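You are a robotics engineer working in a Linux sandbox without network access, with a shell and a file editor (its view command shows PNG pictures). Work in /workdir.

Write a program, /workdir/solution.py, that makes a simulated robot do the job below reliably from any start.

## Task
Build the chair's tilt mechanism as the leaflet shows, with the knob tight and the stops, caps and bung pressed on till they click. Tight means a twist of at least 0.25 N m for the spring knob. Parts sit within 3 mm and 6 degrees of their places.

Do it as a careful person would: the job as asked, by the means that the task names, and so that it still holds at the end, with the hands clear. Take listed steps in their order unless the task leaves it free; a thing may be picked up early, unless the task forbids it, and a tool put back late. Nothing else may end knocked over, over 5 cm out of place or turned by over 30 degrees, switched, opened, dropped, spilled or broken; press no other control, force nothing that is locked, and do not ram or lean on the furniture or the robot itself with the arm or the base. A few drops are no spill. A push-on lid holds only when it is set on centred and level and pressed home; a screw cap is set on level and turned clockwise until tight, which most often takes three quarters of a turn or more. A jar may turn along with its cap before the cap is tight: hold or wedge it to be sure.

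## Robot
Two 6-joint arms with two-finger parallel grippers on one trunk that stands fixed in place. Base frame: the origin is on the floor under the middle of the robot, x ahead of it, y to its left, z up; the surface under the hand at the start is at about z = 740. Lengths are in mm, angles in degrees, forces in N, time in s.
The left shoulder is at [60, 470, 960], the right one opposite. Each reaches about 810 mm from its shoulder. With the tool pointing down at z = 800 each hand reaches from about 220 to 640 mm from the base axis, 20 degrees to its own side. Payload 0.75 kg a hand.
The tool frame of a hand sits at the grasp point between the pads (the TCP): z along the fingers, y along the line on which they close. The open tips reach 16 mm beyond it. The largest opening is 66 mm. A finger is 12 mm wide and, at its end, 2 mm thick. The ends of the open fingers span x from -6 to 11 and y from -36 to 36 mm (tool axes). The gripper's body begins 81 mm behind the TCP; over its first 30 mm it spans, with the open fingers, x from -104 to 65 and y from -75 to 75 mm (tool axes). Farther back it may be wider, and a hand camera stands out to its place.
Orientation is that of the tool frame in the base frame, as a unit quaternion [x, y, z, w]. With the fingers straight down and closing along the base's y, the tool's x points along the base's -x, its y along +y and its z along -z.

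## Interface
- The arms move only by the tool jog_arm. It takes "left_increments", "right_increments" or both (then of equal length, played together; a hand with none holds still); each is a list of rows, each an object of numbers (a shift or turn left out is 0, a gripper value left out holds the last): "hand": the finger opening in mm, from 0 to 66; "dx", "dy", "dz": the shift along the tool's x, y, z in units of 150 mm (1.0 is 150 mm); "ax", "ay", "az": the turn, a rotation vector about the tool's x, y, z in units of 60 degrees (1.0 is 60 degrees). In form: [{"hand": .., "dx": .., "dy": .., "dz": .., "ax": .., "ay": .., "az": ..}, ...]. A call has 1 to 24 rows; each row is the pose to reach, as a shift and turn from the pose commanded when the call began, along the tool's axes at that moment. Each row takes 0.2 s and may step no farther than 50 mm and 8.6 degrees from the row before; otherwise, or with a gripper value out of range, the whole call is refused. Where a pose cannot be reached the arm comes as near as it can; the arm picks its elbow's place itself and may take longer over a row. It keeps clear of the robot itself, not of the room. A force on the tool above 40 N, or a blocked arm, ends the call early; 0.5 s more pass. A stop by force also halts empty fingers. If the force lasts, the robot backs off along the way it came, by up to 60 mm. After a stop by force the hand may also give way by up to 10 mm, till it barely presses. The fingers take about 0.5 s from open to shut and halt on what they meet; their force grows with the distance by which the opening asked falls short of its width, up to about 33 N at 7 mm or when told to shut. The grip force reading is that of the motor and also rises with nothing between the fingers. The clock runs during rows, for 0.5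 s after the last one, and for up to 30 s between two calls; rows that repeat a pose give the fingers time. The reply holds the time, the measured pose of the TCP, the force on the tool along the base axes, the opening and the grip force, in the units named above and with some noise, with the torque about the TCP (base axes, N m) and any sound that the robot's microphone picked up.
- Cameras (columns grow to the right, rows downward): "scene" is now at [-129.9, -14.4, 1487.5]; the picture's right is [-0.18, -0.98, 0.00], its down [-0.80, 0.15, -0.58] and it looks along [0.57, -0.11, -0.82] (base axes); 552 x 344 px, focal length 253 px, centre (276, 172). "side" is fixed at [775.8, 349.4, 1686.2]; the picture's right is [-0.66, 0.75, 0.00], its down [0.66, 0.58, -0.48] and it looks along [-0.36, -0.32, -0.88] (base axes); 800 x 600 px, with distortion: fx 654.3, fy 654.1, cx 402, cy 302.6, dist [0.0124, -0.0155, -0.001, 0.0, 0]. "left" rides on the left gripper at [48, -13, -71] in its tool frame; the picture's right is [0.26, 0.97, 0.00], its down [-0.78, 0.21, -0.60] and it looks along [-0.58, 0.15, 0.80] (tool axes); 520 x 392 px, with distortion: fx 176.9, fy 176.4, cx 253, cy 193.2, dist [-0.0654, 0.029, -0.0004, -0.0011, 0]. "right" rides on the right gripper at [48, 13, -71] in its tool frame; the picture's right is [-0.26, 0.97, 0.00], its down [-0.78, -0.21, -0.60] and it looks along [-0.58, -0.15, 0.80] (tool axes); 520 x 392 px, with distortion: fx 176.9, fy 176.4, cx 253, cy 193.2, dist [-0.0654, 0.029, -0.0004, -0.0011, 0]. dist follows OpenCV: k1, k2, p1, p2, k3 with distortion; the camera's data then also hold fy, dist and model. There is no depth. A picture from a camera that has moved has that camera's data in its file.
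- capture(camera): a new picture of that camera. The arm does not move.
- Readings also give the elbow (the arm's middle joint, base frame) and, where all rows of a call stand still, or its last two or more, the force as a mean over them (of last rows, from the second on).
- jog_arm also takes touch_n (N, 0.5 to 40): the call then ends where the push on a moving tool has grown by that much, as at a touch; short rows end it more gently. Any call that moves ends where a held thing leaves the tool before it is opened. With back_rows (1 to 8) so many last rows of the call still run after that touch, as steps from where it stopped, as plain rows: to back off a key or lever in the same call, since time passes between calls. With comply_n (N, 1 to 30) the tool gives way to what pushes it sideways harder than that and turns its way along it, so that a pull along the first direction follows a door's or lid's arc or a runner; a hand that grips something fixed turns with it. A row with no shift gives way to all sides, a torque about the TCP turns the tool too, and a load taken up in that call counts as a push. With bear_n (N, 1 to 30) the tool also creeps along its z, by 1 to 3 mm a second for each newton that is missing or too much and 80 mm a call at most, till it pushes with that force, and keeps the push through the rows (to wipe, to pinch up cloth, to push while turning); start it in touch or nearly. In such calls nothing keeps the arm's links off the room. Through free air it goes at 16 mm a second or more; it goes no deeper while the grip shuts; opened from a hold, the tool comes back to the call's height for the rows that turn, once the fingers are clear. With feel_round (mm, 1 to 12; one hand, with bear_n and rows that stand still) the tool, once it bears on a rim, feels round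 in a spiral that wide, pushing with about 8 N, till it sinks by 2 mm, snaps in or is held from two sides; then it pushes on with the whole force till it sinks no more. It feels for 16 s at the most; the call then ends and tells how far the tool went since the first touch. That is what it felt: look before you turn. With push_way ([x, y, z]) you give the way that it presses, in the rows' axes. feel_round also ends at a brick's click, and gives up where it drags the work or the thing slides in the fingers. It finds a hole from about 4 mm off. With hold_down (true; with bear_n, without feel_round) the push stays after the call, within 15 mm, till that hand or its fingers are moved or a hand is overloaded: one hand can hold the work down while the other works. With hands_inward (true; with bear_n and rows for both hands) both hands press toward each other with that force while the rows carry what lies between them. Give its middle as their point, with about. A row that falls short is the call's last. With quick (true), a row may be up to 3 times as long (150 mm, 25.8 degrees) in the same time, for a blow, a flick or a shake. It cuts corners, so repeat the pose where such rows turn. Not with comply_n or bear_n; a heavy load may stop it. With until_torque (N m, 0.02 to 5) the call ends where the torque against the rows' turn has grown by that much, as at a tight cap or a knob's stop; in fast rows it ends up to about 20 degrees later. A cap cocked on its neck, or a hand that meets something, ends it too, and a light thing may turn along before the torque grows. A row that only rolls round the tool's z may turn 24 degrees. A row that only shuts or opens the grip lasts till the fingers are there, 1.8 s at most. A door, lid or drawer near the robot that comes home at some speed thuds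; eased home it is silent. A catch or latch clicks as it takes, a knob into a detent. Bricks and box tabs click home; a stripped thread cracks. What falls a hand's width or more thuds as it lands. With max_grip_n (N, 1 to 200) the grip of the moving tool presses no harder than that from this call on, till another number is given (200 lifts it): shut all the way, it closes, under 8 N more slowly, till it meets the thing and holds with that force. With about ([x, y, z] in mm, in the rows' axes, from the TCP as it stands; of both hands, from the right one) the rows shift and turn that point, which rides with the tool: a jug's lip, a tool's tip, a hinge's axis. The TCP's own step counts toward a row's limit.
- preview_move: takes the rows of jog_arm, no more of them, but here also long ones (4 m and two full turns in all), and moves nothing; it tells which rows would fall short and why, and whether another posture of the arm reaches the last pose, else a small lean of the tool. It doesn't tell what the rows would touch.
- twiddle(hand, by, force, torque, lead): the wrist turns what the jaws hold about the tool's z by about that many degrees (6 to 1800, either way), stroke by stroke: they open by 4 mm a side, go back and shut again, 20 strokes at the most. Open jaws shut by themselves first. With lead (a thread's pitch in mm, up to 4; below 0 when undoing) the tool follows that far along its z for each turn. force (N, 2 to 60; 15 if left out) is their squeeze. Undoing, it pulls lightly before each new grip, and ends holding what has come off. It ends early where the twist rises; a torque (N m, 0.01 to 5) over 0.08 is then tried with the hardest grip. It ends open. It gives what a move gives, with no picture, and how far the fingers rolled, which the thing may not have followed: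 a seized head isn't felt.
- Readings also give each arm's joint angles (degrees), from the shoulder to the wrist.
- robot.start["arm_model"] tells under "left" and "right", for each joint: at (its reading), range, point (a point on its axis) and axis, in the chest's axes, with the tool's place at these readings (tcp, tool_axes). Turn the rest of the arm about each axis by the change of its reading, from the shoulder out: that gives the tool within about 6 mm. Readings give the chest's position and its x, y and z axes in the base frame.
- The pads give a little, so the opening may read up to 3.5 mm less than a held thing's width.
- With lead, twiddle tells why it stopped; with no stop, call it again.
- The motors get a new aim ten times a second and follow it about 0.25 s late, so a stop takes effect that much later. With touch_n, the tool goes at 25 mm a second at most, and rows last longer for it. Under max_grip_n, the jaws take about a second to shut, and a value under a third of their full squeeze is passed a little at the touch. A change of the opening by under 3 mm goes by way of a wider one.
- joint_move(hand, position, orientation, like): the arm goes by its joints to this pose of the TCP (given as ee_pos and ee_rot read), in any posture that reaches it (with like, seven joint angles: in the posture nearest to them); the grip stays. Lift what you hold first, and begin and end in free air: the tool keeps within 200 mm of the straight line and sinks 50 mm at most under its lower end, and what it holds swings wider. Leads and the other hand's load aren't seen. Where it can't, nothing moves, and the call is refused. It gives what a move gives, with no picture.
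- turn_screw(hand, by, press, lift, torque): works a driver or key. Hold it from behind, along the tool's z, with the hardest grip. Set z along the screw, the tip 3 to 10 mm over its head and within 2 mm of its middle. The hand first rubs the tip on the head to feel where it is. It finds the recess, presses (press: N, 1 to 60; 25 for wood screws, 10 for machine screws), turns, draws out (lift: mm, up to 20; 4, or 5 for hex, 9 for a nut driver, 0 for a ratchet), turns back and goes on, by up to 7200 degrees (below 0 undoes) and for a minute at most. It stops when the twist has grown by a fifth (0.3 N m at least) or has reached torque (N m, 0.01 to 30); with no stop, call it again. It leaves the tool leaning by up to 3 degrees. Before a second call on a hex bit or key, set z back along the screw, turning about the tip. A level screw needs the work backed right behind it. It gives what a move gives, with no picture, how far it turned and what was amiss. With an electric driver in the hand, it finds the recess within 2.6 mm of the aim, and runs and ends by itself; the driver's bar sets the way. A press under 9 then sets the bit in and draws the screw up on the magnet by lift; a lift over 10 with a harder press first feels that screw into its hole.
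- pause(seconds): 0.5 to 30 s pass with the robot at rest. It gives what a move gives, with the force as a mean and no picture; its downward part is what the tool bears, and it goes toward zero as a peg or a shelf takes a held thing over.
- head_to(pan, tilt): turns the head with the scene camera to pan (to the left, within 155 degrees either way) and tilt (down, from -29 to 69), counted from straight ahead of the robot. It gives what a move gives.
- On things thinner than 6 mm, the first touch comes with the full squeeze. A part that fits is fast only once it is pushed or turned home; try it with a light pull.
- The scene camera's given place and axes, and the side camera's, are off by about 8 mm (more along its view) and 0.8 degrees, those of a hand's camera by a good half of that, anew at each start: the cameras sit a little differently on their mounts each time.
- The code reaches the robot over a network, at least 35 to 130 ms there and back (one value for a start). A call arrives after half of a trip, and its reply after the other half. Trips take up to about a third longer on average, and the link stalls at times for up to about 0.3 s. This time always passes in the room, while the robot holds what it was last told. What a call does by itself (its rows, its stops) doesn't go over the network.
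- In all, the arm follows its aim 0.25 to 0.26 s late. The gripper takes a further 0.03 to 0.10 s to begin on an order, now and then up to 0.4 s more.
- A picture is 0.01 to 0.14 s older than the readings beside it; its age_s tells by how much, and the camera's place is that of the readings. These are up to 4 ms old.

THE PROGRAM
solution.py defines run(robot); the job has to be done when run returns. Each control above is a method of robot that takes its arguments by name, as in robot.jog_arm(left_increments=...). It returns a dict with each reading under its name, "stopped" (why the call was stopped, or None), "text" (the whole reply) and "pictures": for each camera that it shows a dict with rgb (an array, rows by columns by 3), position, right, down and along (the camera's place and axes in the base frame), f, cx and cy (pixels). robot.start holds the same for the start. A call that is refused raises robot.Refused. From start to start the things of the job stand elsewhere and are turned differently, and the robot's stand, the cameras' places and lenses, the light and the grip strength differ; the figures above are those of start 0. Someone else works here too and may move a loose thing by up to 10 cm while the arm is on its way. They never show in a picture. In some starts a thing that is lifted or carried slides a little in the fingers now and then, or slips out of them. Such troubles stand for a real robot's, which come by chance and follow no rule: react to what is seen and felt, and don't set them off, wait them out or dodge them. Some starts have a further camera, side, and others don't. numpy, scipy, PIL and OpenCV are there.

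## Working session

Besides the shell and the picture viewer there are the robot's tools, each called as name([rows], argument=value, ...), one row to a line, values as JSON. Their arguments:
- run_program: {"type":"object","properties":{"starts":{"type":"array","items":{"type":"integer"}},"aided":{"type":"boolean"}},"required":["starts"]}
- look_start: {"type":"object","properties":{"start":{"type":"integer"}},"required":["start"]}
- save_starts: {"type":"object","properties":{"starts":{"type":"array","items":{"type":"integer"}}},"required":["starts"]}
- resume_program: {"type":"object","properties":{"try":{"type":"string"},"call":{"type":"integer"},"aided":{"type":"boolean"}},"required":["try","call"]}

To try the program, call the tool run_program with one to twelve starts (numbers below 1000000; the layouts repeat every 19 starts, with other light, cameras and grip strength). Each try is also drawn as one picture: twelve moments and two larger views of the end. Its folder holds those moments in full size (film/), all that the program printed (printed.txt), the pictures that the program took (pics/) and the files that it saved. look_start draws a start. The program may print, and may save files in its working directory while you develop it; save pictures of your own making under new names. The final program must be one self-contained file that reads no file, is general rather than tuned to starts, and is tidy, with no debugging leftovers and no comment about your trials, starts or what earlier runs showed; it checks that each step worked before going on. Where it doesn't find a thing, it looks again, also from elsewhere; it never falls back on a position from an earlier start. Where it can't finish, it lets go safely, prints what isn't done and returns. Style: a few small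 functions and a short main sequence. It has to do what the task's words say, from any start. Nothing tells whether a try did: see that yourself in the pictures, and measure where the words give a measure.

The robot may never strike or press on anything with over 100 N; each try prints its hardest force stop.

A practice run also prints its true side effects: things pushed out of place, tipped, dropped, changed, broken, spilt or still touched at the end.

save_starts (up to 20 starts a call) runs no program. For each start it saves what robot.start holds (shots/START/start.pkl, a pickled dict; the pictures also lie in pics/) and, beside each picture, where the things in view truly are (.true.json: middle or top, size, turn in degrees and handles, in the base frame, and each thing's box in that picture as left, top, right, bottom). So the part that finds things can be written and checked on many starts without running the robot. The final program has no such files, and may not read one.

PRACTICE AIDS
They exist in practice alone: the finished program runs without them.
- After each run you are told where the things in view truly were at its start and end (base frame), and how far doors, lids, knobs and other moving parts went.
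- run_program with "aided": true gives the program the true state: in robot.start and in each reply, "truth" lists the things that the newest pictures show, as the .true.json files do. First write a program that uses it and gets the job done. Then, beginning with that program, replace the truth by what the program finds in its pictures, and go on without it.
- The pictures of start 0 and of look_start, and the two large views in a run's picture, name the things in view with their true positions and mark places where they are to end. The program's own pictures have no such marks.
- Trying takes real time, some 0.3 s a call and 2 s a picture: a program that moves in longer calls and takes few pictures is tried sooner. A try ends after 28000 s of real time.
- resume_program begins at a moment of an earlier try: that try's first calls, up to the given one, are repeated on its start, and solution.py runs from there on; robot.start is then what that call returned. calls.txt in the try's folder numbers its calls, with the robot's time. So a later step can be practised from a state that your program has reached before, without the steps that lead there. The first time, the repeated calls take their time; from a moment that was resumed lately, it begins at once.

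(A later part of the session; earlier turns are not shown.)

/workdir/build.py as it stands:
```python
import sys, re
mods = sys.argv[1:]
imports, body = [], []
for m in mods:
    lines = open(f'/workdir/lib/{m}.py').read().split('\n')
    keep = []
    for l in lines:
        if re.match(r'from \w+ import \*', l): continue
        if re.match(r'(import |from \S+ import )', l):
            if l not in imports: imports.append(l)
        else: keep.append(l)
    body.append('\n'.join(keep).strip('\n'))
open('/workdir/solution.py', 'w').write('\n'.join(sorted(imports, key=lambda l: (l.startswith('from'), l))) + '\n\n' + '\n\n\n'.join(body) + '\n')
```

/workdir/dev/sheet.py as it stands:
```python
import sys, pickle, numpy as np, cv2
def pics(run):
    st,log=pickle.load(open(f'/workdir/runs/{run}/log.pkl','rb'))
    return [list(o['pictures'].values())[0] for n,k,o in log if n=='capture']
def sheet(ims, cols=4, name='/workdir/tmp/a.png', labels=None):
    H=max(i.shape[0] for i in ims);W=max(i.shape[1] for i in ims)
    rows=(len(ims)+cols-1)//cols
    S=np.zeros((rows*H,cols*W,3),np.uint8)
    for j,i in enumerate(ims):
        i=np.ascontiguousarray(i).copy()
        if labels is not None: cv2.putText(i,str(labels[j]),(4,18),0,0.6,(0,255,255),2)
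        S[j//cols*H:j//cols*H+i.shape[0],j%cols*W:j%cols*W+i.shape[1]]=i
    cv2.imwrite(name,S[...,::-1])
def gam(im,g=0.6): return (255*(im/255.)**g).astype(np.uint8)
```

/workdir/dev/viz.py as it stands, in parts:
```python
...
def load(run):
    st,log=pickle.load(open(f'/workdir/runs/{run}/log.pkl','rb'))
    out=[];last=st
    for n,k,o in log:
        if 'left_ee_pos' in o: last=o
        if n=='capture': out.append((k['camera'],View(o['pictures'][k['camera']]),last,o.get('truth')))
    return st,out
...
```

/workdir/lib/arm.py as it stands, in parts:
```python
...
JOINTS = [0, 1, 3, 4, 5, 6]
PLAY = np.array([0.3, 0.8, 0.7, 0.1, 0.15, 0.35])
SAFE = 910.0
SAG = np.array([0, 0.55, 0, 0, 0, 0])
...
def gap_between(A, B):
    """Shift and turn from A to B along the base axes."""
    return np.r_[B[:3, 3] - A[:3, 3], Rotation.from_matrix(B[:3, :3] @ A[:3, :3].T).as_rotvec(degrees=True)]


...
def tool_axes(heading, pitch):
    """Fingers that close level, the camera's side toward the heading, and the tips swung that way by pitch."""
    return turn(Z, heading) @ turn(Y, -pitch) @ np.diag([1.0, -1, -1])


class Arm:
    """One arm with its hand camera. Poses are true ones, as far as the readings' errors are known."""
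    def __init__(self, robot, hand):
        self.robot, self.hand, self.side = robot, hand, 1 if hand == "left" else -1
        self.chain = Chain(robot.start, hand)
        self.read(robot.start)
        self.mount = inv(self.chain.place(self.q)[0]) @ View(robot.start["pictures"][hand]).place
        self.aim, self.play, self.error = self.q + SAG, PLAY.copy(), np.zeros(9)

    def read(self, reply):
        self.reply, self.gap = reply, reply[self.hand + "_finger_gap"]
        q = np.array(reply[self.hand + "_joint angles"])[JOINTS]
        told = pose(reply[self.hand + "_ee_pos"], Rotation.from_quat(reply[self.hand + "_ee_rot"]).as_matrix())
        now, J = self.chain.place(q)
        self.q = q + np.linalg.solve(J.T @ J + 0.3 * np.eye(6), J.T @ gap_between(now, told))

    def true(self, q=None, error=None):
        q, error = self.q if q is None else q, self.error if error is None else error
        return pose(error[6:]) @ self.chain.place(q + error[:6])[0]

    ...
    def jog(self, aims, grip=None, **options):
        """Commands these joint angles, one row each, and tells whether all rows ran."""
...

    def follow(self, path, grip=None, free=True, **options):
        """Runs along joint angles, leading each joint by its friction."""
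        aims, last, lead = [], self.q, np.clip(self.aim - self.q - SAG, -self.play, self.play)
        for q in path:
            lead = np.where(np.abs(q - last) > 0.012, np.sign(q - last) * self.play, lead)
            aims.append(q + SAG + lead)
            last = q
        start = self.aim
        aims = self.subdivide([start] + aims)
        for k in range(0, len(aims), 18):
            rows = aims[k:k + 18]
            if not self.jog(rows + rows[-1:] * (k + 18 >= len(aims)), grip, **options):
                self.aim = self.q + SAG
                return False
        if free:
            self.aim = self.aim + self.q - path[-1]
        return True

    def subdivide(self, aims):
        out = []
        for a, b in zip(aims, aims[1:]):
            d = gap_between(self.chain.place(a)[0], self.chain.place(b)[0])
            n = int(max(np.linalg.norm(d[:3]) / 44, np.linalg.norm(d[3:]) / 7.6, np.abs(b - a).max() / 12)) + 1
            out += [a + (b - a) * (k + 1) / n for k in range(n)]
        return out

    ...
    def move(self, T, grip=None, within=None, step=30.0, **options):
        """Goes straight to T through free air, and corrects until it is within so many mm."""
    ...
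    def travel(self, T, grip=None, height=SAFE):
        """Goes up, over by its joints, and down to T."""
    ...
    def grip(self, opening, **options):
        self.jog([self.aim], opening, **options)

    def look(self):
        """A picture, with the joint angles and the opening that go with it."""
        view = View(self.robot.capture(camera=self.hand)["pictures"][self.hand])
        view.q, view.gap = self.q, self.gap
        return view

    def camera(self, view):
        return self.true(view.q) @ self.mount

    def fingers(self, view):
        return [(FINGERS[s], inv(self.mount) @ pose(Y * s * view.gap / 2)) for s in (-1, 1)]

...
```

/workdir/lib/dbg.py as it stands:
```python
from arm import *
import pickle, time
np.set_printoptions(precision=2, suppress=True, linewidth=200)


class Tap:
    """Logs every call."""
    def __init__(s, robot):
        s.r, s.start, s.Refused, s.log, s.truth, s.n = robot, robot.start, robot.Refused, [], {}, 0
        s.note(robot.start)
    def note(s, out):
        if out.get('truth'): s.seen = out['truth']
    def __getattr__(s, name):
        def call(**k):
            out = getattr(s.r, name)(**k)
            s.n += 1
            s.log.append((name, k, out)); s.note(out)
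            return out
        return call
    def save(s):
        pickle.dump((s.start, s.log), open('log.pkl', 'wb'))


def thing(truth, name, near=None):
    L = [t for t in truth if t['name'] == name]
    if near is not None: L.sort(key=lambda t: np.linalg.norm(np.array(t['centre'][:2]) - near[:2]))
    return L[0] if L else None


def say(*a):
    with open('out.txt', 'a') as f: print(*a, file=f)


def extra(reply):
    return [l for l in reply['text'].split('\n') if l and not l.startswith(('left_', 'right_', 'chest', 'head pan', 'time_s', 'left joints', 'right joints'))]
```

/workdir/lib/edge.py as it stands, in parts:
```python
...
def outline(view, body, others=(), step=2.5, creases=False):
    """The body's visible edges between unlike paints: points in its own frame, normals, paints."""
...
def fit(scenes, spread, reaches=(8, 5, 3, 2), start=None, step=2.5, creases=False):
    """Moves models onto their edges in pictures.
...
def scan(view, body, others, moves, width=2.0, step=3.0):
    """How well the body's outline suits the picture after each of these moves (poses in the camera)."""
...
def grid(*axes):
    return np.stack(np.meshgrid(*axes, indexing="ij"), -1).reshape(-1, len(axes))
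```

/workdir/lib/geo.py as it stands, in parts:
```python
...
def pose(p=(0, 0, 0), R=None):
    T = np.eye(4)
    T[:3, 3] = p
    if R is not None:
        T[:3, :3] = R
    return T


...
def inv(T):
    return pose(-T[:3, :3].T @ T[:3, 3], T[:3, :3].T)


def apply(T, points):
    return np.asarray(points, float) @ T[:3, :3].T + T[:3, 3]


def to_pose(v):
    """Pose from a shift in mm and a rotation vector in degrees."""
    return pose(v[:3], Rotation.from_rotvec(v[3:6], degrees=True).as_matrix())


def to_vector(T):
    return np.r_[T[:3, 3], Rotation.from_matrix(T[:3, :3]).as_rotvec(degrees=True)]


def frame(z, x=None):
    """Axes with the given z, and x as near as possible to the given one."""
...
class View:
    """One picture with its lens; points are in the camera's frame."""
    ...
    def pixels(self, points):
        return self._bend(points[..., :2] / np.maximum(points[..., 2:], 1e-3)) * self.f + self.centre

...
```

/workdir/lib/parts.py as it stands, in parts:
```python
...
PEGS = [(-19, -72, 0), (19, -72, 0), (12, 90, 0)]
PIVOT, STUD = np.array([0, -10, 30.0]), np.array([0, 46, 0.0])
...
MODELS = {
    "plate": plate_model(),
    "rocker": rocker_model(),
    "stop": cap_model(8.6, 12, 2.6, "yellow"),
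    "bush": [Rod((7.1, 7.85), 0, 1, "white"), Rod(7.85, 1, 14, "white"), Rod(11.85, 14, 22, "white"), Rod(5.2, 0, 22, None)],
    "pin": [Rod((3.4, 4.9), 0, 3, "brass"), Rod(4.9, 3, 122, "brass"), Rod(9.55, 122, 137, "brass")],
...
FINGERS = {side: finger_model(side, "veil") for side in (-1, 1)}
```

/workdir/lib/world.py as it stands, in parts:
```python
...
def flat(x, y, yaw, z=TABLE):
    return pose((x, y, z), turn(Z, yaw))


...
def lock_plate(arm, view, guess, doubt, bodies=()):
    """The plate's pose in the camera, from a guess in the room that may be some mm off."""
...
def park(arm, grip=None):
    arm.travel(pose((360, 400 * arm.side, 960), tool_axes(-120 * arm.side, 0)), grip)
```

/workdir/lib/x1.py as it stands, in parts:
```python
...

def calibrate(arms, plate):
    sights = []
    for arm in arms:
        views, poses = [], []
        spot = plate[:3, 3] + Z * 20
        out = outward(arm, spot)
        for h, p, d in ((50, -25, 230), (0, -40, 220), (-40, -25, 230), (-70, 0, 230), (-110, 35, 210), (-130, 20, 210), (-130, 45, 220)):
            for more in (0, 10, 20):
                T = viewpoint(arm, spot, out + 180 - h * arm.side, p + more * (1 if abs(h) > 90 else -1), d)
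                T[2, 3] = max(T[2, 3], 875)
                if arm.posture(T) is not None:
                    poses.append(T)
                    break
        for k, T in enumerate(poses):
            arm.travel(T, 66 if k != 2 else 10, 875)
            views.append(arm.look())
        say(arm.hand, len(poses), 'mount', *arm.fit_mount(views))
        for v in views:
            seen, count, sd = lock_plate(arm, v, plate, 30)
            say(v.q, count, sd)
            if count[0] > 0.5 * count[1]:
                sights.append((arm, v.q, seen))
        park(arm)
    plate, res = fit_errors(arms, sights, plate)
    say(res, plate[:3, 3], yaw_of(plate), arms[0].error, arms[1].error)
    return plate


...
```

```bash
cd /workdir/lib && python - <<'E'
s=open('arm.py').read()
s=s.replace("PLAY = np.array([0.3, 0.8, 0.7, 0.1, 0.15, 0.35])","PLAY = np.array([0.26, 0.68, 0.42, 0.1, 0.1, 0.2])")
old=s[s.index("    def follow("):s.index("    def subdivide")]
new='''    def follow(self, path, grip=None, trust=0.7, **options):
        """Runs along joint angles, leading each joint by its friction, and learns from where it ends."""
        aims, last, lead = [], self.q, self.aim - self.q - SAG
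        for q in path:
            moves = np.clip((np.abs(q - last) - 0.02) / 0.06, 0, 1)
            lead = moves * np.sign(q - last) * PLAY + (1 - moves) * np.clip(lead, -PLAY, PLAY)
            aims.append(q + SAG + lead)
            last = q
        aims = self.subdivide([self.aim] + aims)
        for k in range(0, len(aims), 20):
            rows = aims[k:k + 20]
            if not self.jog(rows + rows[-1:] * (k + 20 >= len(aims)), grip, **options):
                self.aim = self.q + SAG
                return False
        self.aim = self.aim + trust * (self.q - path[-1])
        return True

'''
s=s.replace(old,new).replace("self.aim, self.play, self.error = self.q + SAG, PLAY.copy(), np.zeros(9)","self.aim, self.error = self.q + SAG, np.zeros(9)")
open('arm.py','w').write(s)
E
cat > skills.py <<'E'
from world import *
from dbg import *


def refine(arm, view, name, guess, spread, doubt=0.0, bodies=(), creases=False, axes=None):
    """A part's pose in the room, from a guess whose spread is given along the axes (the room's if none)."""
    C, solids, others = inv(arm.camera(view)), MODELS[name], arm.fingers(view) + list(bodies)
    about = pose(guess[:3, 3], axes)

    def where(x):
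        return C @ about @ to_pose(x) @ inv(about) @ guess

    first = np.zeros(6)
    if doubt:
        steps = np.arange(-doubt, doubt + 0.1, 1.5)
        tries = grid(steps, steps, [0], [0], [0], np.arange(-2, 3) * 2.0 if spread[5] > 3 else [0])
        first = tries[np.argmax(scan(view, (solids, where(first)), others, np.array([where(x) for x in tries])))]
    x, cover, (count,) = fit([(view, solids, where, lambda x: others)], spread, (6, 4, 3, 2), first, 1.5, creases)
    say('   refine', name, x, count, np.sqrt(np.diag(cover)))
    return inv(C) @ where(x), count


def grasp_pose(point, heading, pitch, depth):
    R = tool_axes(heading, pitch)
    return pose(point - R @ (3.3, 0, depth), R)


def pick(arm, name, part, spot, heading, pitch, depth, opening, spread, force=200):
    T = grasp_pose(apply(part, spot), heading, pitch, depth)
    arm.travel(T @ pose(-50 * Z), 66)
    part, count = refine(arm, arm.look(), name, part, spread, 9)
    T = grasp_pose(apply(part, spot), heading, pitch, depth)
    arm.move(T @ pose(-22 * Z), opening, 1.5)
    arm.move(T, within=1.5, step=8)
    say('grasp', name, 'off', to_vector(inv(T) @ arm.true()))
    held = inv(arm.true()) @ part
    arm.grip(0, max_grip_n=force)
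    arm.jog([arm.aim] * 2)
    say('   gap', arm.gap, arm.reply[arm.hand + '_grasp_force'], extra(arm.reply))
    held[1, 3] -= apply(held, spot)[1]
    arm.move(pose(35 * Z) @ arm.true(), step=10)
    say('   lifted gap', arm.gap, extra(arm.reply))
    return held


def aligned(tool, held, goal, spin=False):
    """The tool pose that brings the held part to the goal; a round part keeps its spin."""
    if spin:
        return goal @ inv(held)
    now = tool @ held
    return pose(goal[:3, 3], frame(goal[:3, 2], now[:3, 0])) @ inv(held)


def sight(arm, name, held, plate, placed=(), creases=False):
    """Looks again at the held part and the plate."""
    view = arm.look()
    C, tool = arm.camera(view), arm.true(view.q)
    bodies = [(MODELS[n], inv(C) @ plate @ T) for n, T in placed]
    part, count = refine(arm, view, name, tool @ held, (2, 1, 2, 2, 3, 2), 0, bodies + [(MODELS["plate"], inv(C) @ plate)], creases, tool[:3, :3])
    seen, count, sd = lock_plate(arm, view, plate, 6, bodies + [(MODELS[name], inv(C) @ part)])
    say('   plate', to_vector(inv(plate) @ C @ seen), count, sd)
    arm.robot.notes.append((arm.robot.n - 1, arm.hand, arm.mount, view.gap, [(name, inv(C) @ part), ('plate', seen)] + [(n, seen @ T) for n, T in placed]))
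    return inv(tool) @ part, C @ seen


def bear(arm, way, force, rows=2, **options):
    """Pushes along the way with the rows standing still."""
    q = arm.q
    arm.jog([arm.aim] * rows, bear_n=force, push_way=[float(v) for v in arm.true()[:3, :3].T @ way], **options)
    arm.aim = arm.q + SAG
    say('   bear', force, options, gap_between(arm.true(q), arm.true()), arm.reply[arm.hand + '_ft_force'], extra(arm.reply))
E
python - <<'E'
s=open('/workdir/lib/dbg.py').read()
s=s.replace("s.note(robot.start)","s.notes = []\n        s.note(robot.start)").replace("open('log.pkl', 'wb'))","open('log.pkl', 'wb'))\n        pickle.dump(s.notes, open('notes.pkl', 'wb'))")
s+='''

def keep(arms, plate, **more):
    say('STATE', arms[0].robot.n, repr(dict(mounts=[to_vector(a.mount).round(3).tolist() for a in arms], errors=[a.error.round(3).tolist() for a in arms], plate=to_vector(plate).round(2).tolist(), **more)))
'''
open('/workdir/lib/dbg.py','w').write(s)
s=open('/workdir/lib/x1.py').read()
c=s[s.index('def calibrate'):s.index('def run')].replace("            say(v.q, count, sd)\n","").replace("say(res, plate","say(np.abs(res).mean(0), plate")
open('/workdir/lib/skills.py','a').write('\n\n'+c)
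E
cat > x4.py <<'E'
from skills import *


def run(robot):
    robot = Tap(robot)
    try:
        arms = left, right = [Arm(robot, h) for h in ('left', 'right')]
        truth = robot.start['truth']
        t = thing(truth, 'cheek plate')
        for a in arms: park(a)
        plate = calibrate(arms, flat(*t['centre'][:2], t['yaw']))
        keep(arms, plate)
        placed = []
        for k, (t, peg) in enumerate(zip([t for t in truth if t['name'] == 'tilt stop'], PEGS)):
            pitch = (20, 20, 30)[k]
            held = pick(left, 'stop', pose((*t['centre'][:2], t['foot_top_z'][0])), (0, 0, 8), -60, pitch, 11.5, 34, (8, 8, 1.5, .3, .3, .01))
            seat = pose(np.add(peg, (0, 0, 4)))
            left.travel(aligned(pose(R=tool_axes(-90, pitch)), held, plate @ seat @ pose(25 * Z)))
            held, plate = sight(left, 'stop', held, plate, placed)
            goal = plate @ seat @ pose(11 * Z)
            left.move(aligned(left.true(), held, goal), within=1.0, step=8)
            held, plate = sight(left, 'stop', held, plate, placed)
            say('before', to_vector(inv(plate @ seat) @ left.true() @ held))
            if k == 0:
                for z in (8, 6, 4, 2, 0, -3, -6, -9, -12, -15):
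                    left.move(aligned(left.true(), held, plate @ seat @ pose(z * Z)), trust=0)
                    say(z, to_vector(inv(plate @ seat) @ left.true() @ held), left.reply['left_ft_force'], extra(left.reply))
            else:
                bear(left, -Z, 20, feel_round=4)
            say('after', to_vector(inv(plate @ seat) @ left.true() @ held), robot.n)
            held, plate = sight(left, 'stop', held, plate, placed)
            say('seen', to_vector(inv(plate @ seat) @ left.true() @ held))
            left.move(left.true(), trust=0)
            left.grip(34)
            left.move(left.true() @ pose(-45 * Z))
            placed.append(('stop', seat))
            left.look()
            say(thing(robot.seen, 'tilt stop', apply(plate, peg)), apply(plate, peg), robot.n)
        t = thing(truth, 'socket rocker')
        held = pick(left, 'rocker', flat(*t['centre'][:2], t['yaw'], 774) @ pose(-17 * Y), (0, -51, 26), t['yaw'], 20, 8, 56, (8, 8, 1.5, .5, .5, 5))
        seat = pose(PIVOT)
        left.travel(aligned(None, held, plate @ seat @ pose(95 * Z), True))
        held, plate = sight(left, 'rocker', held, plate, placed, True)
        left.move(aligned(None, held, plate @ seat @ pose(82 * Z), True), within=1.0)
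        held, plate = sight(left, 'rocker', held, plate, placed, True)
        for z in (80, 78, 76, 74, 72, 68, 60, 45, 35, 30, 25, 15, 5, 0, -4):
            left.move(aligned(None, held, plate @ seat @ pose(z * Z), True), trust=0.3 if z > 0 else 0)
            at = to_vector(inv(plate @ seat) @ left.true() @ held)
            say(z, at, left.reply['left_ft_force'], extra(left.reply))
            if at[2] > z + 5: break
        held, plate = sight(left, 'rocker', held, plate, placed, True)
        say('seen', to_vector(inv(plate @ seat) @ left.true() @ held), robot.n)
        left.move(left.true(), trust=0)
        left.grip(56)
        left.move(left.true() @ pose(-60 * Z))
        left.look()
        park(left)
        keep(arms, plate)
    finally:
        robot.save()
E
cat > /workdir/show.py <<'E'
import sys;sys.path.insert(0,'/workdir/lib');sys.path.append('/workdir/dev')
from dbg import *
from sheet import sheet
run=sys.argv[1];st,log=pickle.load(open(f'/workdir/runs/{run}/log.pkl','rb'));notes=pickle.load(open(f'/workdir/runs/{run}/notes.pkl','rb'))
N={}
for n in notes: N[n[0]]=n
idx=[i for i,l in enumerate(log) if l[0]=='capture']
if len(sys.argv)<3: print([(i,log[i][1]['camera'][0]+('*' if i in N else '')) for i in idx]);sys.exit()
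sel=[int(a) for a in sys.argv[2].split(',')];z=int(sys.argv[3]) if len(sys.argv)>3 else 2
crop=[int(a) for a in sys.argv[4].split(',')] if len(sys.argv)>4 else (0,260,60,460)
ims=[]
for i in sel:
    v=View(list(log[i][2]['pictures'].values())[0]);im=cv2.resize((255*(v.rgb/255)**.7).astype(np.uint8),None,fx=z,fy=z,interpolation=cv2.INTER_CUBIC)
    if i in N:
        _,h,mount,gap,B=N[i];B=[(MODELS[n] if isinstance(n,str) else n,T) for n,T in B];F=[(FINGERS[s],inv(mount)@pose(Y*s*gap/2)) for s in(-1,1)]
        for k,b in enumerate(B):
            P=outline(v,b,F+B[:k]+B[k+1:],2,False)[0]
            for p in v.pixels(apply(b[1],P)): cv2.circle(im,tuple(np.round(((p+.5)*z-.5)*16).astype(int)),11,[(0,255,0),(255,0,255),(0,255,255)][min(k,2)],-1,cv2.LINE_AA,4)
    ims.append(im[crop[0]*z:crop[1]*z,crop[2]*z:crop[3]*z])
sheet(ims,max(1,min(len(ims),1700//ims[0].shape[1])),labels=sel)
E
cd /workdir; python build.py geo edge parts arm world dbg skills x4; python -c "import solution"
```

```text
(no output)
```

run_program(starts=[15], aided=true)

```text
start 15: the program crashed; ended at 133 s after 94 calls; force stops 0; side effects: none; picture: runs/009_start15/film.png
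truly, at the start (base frame, mm): cheek plate middle [410.0, -15.0, 786.0], turned -90.0 degrees; socket rocker middle [549.0, 329.0, 785.0], turned -1.0 degrees; pivot bush middle [379.0, 311.0, 776.0], turned 89.0 degrees; pivot bush middle [345.0, -263.0, 776.0], turned 90.0 degrees; pivot pin middle [270.0, -333.0, 776.0], turned -25.0 degrees; paddle lever middle [304.0, 334.0, 776.0], turned -53.0 degrees; spring seat middle [420.0, -260.0, 766.0], turned -90.0 degrees; tension spring middle [585.0, -368.0, 762.0], turned 125.0 degrees; thrust washer middle [420.0, -402.0, 764.0], turned -90.0 degrees; tilt stop middle [341.0, 334.0, 758.0], turned -4.0 degrees; tilt stop middle [429.0, 98.0, 746.0], turned 40.0 degrees; tilt stop middle [361.0, 174.0, 746.0], turned -120.0 degrees; pin cap middle [381.0, 394.0, 776.0], turned 7.0 degrees; lever cap middle [345.0, -349.0, 776.0], turned 63.0 degrees; spring knob middle [312.0, -188.0, 756.0], turned -89.0 degrees; socket bung middle [497.0, -452.0, 752.0], turned 45.0 degrees
truly, at the end (base frame, mm): cheek plate middle [410.0, -15.0, 786.0], turned -90.0 degrees; socket rocker middle [549.0, 329.0, 785.0], turned -1.0 degrees; pivot bush middle [378.0, 311.0, 776.0], turned 89.0 degrees; pivot bush middle [345.0, -263.0, 776.0], turned 90.0 degrees; pivot pin middle [270.0, -333.0, 776.0], turned -25.0 degrees; paddle lever middle [289.0, 335.0, 774.0], turned 5.0 degrees; spring seat middle [420.0, -260.0, 766.0], turned -90.0 degrees; tension spring middle [585.0, -368.0, 762.0], turned 125.0 degrees; thrust washer middle [420.0, -402.0, 764.0], turned -90.0 degrees; tilt stop middle [343.0, -7.0, 753.0], turned -28.0 degrees; tilt stop middle [338.0, -34.0, 751.0], turned 18.0 degrees; tilt stop middle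 [361.0, 174.0, 746.0], turned -120.0 degrees; pin cap middle [380.0, 393.0, 776.0], turned -91.0 degrees; lever cap middle [345.0, -349.0, 776.0], turned 63.0 degrees; spring knob middle [312.0, -188.0, 756.0], turned -89.0 degrees; socket bung middle [497.0, -452.0, 752.0], turned 45.0 degrees
Traceback (most recent call last):
  File "solution.py", line 790, in run
    held = pick(left, 'stop', pose((*t['centre'][:2], t['foot_top_z'][0])), (0, 0, 8), -60, pitch, 11.5, 34, (8, 8, 1.5, .3, .3, .01))
  File "solution.py", line 707, in pick
    arm.travel(T @ pose(-50 * Z), 66)
    ~~~~~~~~~~^^^^^^^^^^^^^^^^^^^^^^^
  File "solution.py", line 534, in travel
    raise Trouble("a pose is out of reach")
<run_path>.Trouble: a pose is out of reach
```

```bash
cd /workdir/runs; cat 009_start15/out.txt | sed 's/  */ /g' | cut -c1-330
```

```text
left 7 mount [ 0.68 -4.02 -1.07 -0.31 -0.58 -0.44] [ 982 1109]
right 7 mount [ 0.13 -4.21 -2.75 -0.77 -0.17 0.4 ] [ 989 1141]
[0.48 0.71 0.37 0.8 0.61 0.41] [413.49 -14.28 740. ] -90.26367777070409 [ 1.39 0.78 -1.32 -3.64 -1.24 0.84 -7.07 -0.34 -0.29] [-0.65 -0.03 -0.12 1.8 1.86 -0.13 7.07 0.34 1.02]
STATE 34 {'mounts': [[47.806, -17.219, -72.299, -30.919, -24.643, 72.124], [48.487, 8.183, -73.026, -26.307, -33.944, 101.064]], 'errors': [[1.394, 0.781, -1.325, -3.642, -1.24, 0.838, -7.071, -0.343, -0.287], [-0.652, -0.027, -0.122, 1.804, 1.863, -0.127, 7.071, 0.343, 1.021]], 'plate': [413.49, -14.28, 740.0, -0.0, -0.0, -90.2
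 refine stop [ 2.38 -0.44 -2.03 -0.05 0.04 0. ] (76, 76) [0.14 0.15 0.94 0.3 0.3 0.01]
grasp stop off [ 3.65 -4.84 -2.1 0.76 0.58 -0.26]
 gap 16.7 33.5 []
 lifted gap 16.8 []
 refine stop [ 0.16 1.18 -1.74 0.11 1.11 0.03] (36, 49) [0.62 0.34 1.18 1.8 2.47 1.97]
 plate [-0.99 -0.71 0.21 0.22 0.67 0.2 ] (112, 119) [0.33 0.11 0.34 0.21 0.28 0.12]
 refine stop [ 0.78 0.26 -0.64 -0.36 1.68 -0.13] (38, 47) [0.56 0.31 1.12 1.7 2.46 1.97]
 plate [ 0.61 -0.02 0.51 0.21 0.33 -0.11] (112, 121) [0.3 0.13 0.38 0.23 0.21 0.14]
before [-1.1 -0.47 11.94 -1.6 -1.32 58.57]
8 [-1.42 0.71 7.64 0.22 0.23 58.55] [-5.3, 7.0, 2.8] []
6 [-0.16 -0.26 5.39 -0.03 0.34 58.28] [-4.8, 5.0, 2.7] []
4 [ 0.73 0.08 4.13 -0.05 -0.15 58.09] [1.2, -2.1, 3.2] []
2 [ 1.13 -0.25 3.56 -0.05 -0.4 57.97] [0.6, -1.5, 7.8] []
0 [ 1.33 -0.51 3.76 0.08 -0.14 57.94] [-2.3, 3.1, 3.4] []
-3 [ 2.44 0.26 3.73 -0.26 -0.64 57.68] [-0.3, -1.6, 9.2] []
-6 [ 3.09 0.92 3.32 -0.03 -0.9 57.86] [-2.8, 3.5, 12.4] []
-9 [ 4.06 1.47 3.43 -0.12 -1.21 57.64] [-5.7, 4.8, 14.0] []
-12 [ 5.83 2.29 2.36 -0.22 -1.38 57.74] [-5.1, 5.9, 14.5] []
-15 [ 8.17 3.33 -0.51 -0.13 -2.01 58.07] [-3.4, 1.9, 13.2] []
after [ 8.17 3.33 -0.51 -0.13 -2.01 58.07] 63
 refine stop [ 1.67 -0.27 -1.26 0.09 0.61 0.02] (43, 45) [0.49 0.28 1.1 1.65 2.17 1.97]
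 plate [-0.17 0.12 0.11 -0.01 -0.05 0.04] (111, 125) [0.23 0.1 0.26 0.17 0.14 0.12]
seen [ 9.45 3.4 1.12 -0.33 -2.57 58.02]
{'name': 'tilt stop', 'centre': [343.0, -7.0, 753.0], 'size': [17.0, 17.0, 12.0], 'yaw': -28.0, 'tilt': 25, 'foot_top_z': [742.0, 763.0]} [340.94 5.44 740.61] 68
 refine stop [ 2.96 1.22 -0.14 -0.01 0.01 -0. ] (74, 74) [0.14 0.14 0.88 0.3 0.3 0.01]
grasp stop off [-0.36 -0.6 0.78 -0.07 -0.01 -0.06]
 gap 16.8 33.4 []
 lifted gap 16.8 []
 refine stop [ 0.91 0.54 -1.67 -1.29 -3.74 -0.5 ] (48, 48) [0.36 0.31 0.65 1.73 1.56 1.96]
 plate [-0.69 -0.13 0.04 -0.14 -0.53 0.01] (141, 145) [0.19 0.18 0.2 0.1 0.31 0.05]
 refine stop [-0.08 0.18 -0.35 -0.9 -1.71 -0.38] (48, 48) [0.41 0.28 0.6 1.65 1.9 1.94]
 plate [ 0.04 -0.11 0.02 0.03 0.12 0.06] (124, 127) [0.22 0.18 0.16 0.08 0.31 0.05]
before [ 0.79 -0.35 11.85 -0.21 1.98 59.24]
 bear 20 {'feel_round': 4} [ 0.04 0.23 -9.81 -0.5 0.02 -0.16] [0.1, 1.0, 3.3] ['the left tool went since the first touch: [0.1, -0.2, -0.2]', 'stopped in row 2 (left hand): it sank and bears again, or is held from two sides; the commanded pose is now the measured one']
after [ 0.78 -0.39 2.11 -0.49 1.54 59.08] 89
 refine stop [-0.99 0.61 2.43 0.32 -0.58 0.17] (46, 46) [0.47 0.28 0.63 1.6 2.11 1.92]
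 plate [ 0.36 -0.03 -0.13 -0. 0.11 0.01] (111, 116) [0.33 0.27 0.19 0.08 0.41 0.05]
seen [ 0.48 -0.92 -0.36 0.09 1.77 59.07]
{'name': 'tilt stop', 'centre': [338.0, -34.0, 751.0], 'size': [17.0, 17.0, 12.0], 'yaw': 18.0, 'tilt': 0, 'foot_top_z': [745.0, 757.0]} [340.61 -32.37 740.16] 94
```

```bash
cd /workdir; ls; ls lib runs; wc -l lib/*.py; cat build.py
```

```text
build.py
dev
lib
pics
runs
shots
show.py
solution.py
start0
tmp
lib:
arm.py
dbg.py
edge.py
geo.py
parts.py
skills.py
t_fr.py
t_mount.py
world.py
x1.py
x2.py
x3.py
x4.py

runs:
002_start0
003_start15
004_start15
004_start2
004_start5
004_start7
005_start0
005_start15
005_start4
006_start2
007_start2
008_start2
009_start15
  230 lib/arm.py
   41 lib/dbg.py
  135 lib/edge.py
  173 lib/geo.py
   53 lib/parts.py
  100 lib/skills.py
   20 lib/t_fr.py
   12 lib/t_mount.py
   49 lib/world.py
   53 lib/x1.py
   38 lib/x2.py
   28 lib/x3.py
   60 lib/x4.py
  992 total
import sys, re
mods = sys.argv[1:]
imports, body = [], []
for m in mods:
    lines = open(f'/workdir/lib/{m}.py').read().split('\n')
    keep = []
    for l in lines:
        if re.match(r'from \w+ import \*', l): continue
        if re.match(r'(import |from \S+ import )', l):
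            if l not in imports: imports.append(l)
        else: keep.append(l)
    body.append('\n'.join(keep).strip('\n'))
open('/workdir/solution.py', 'w').write('\n'.join(sorted(imports, key=lambda l: (l.startswith('from'), l))) + '\n\n' + '\n\n\n'.join(body) + '\n')
```

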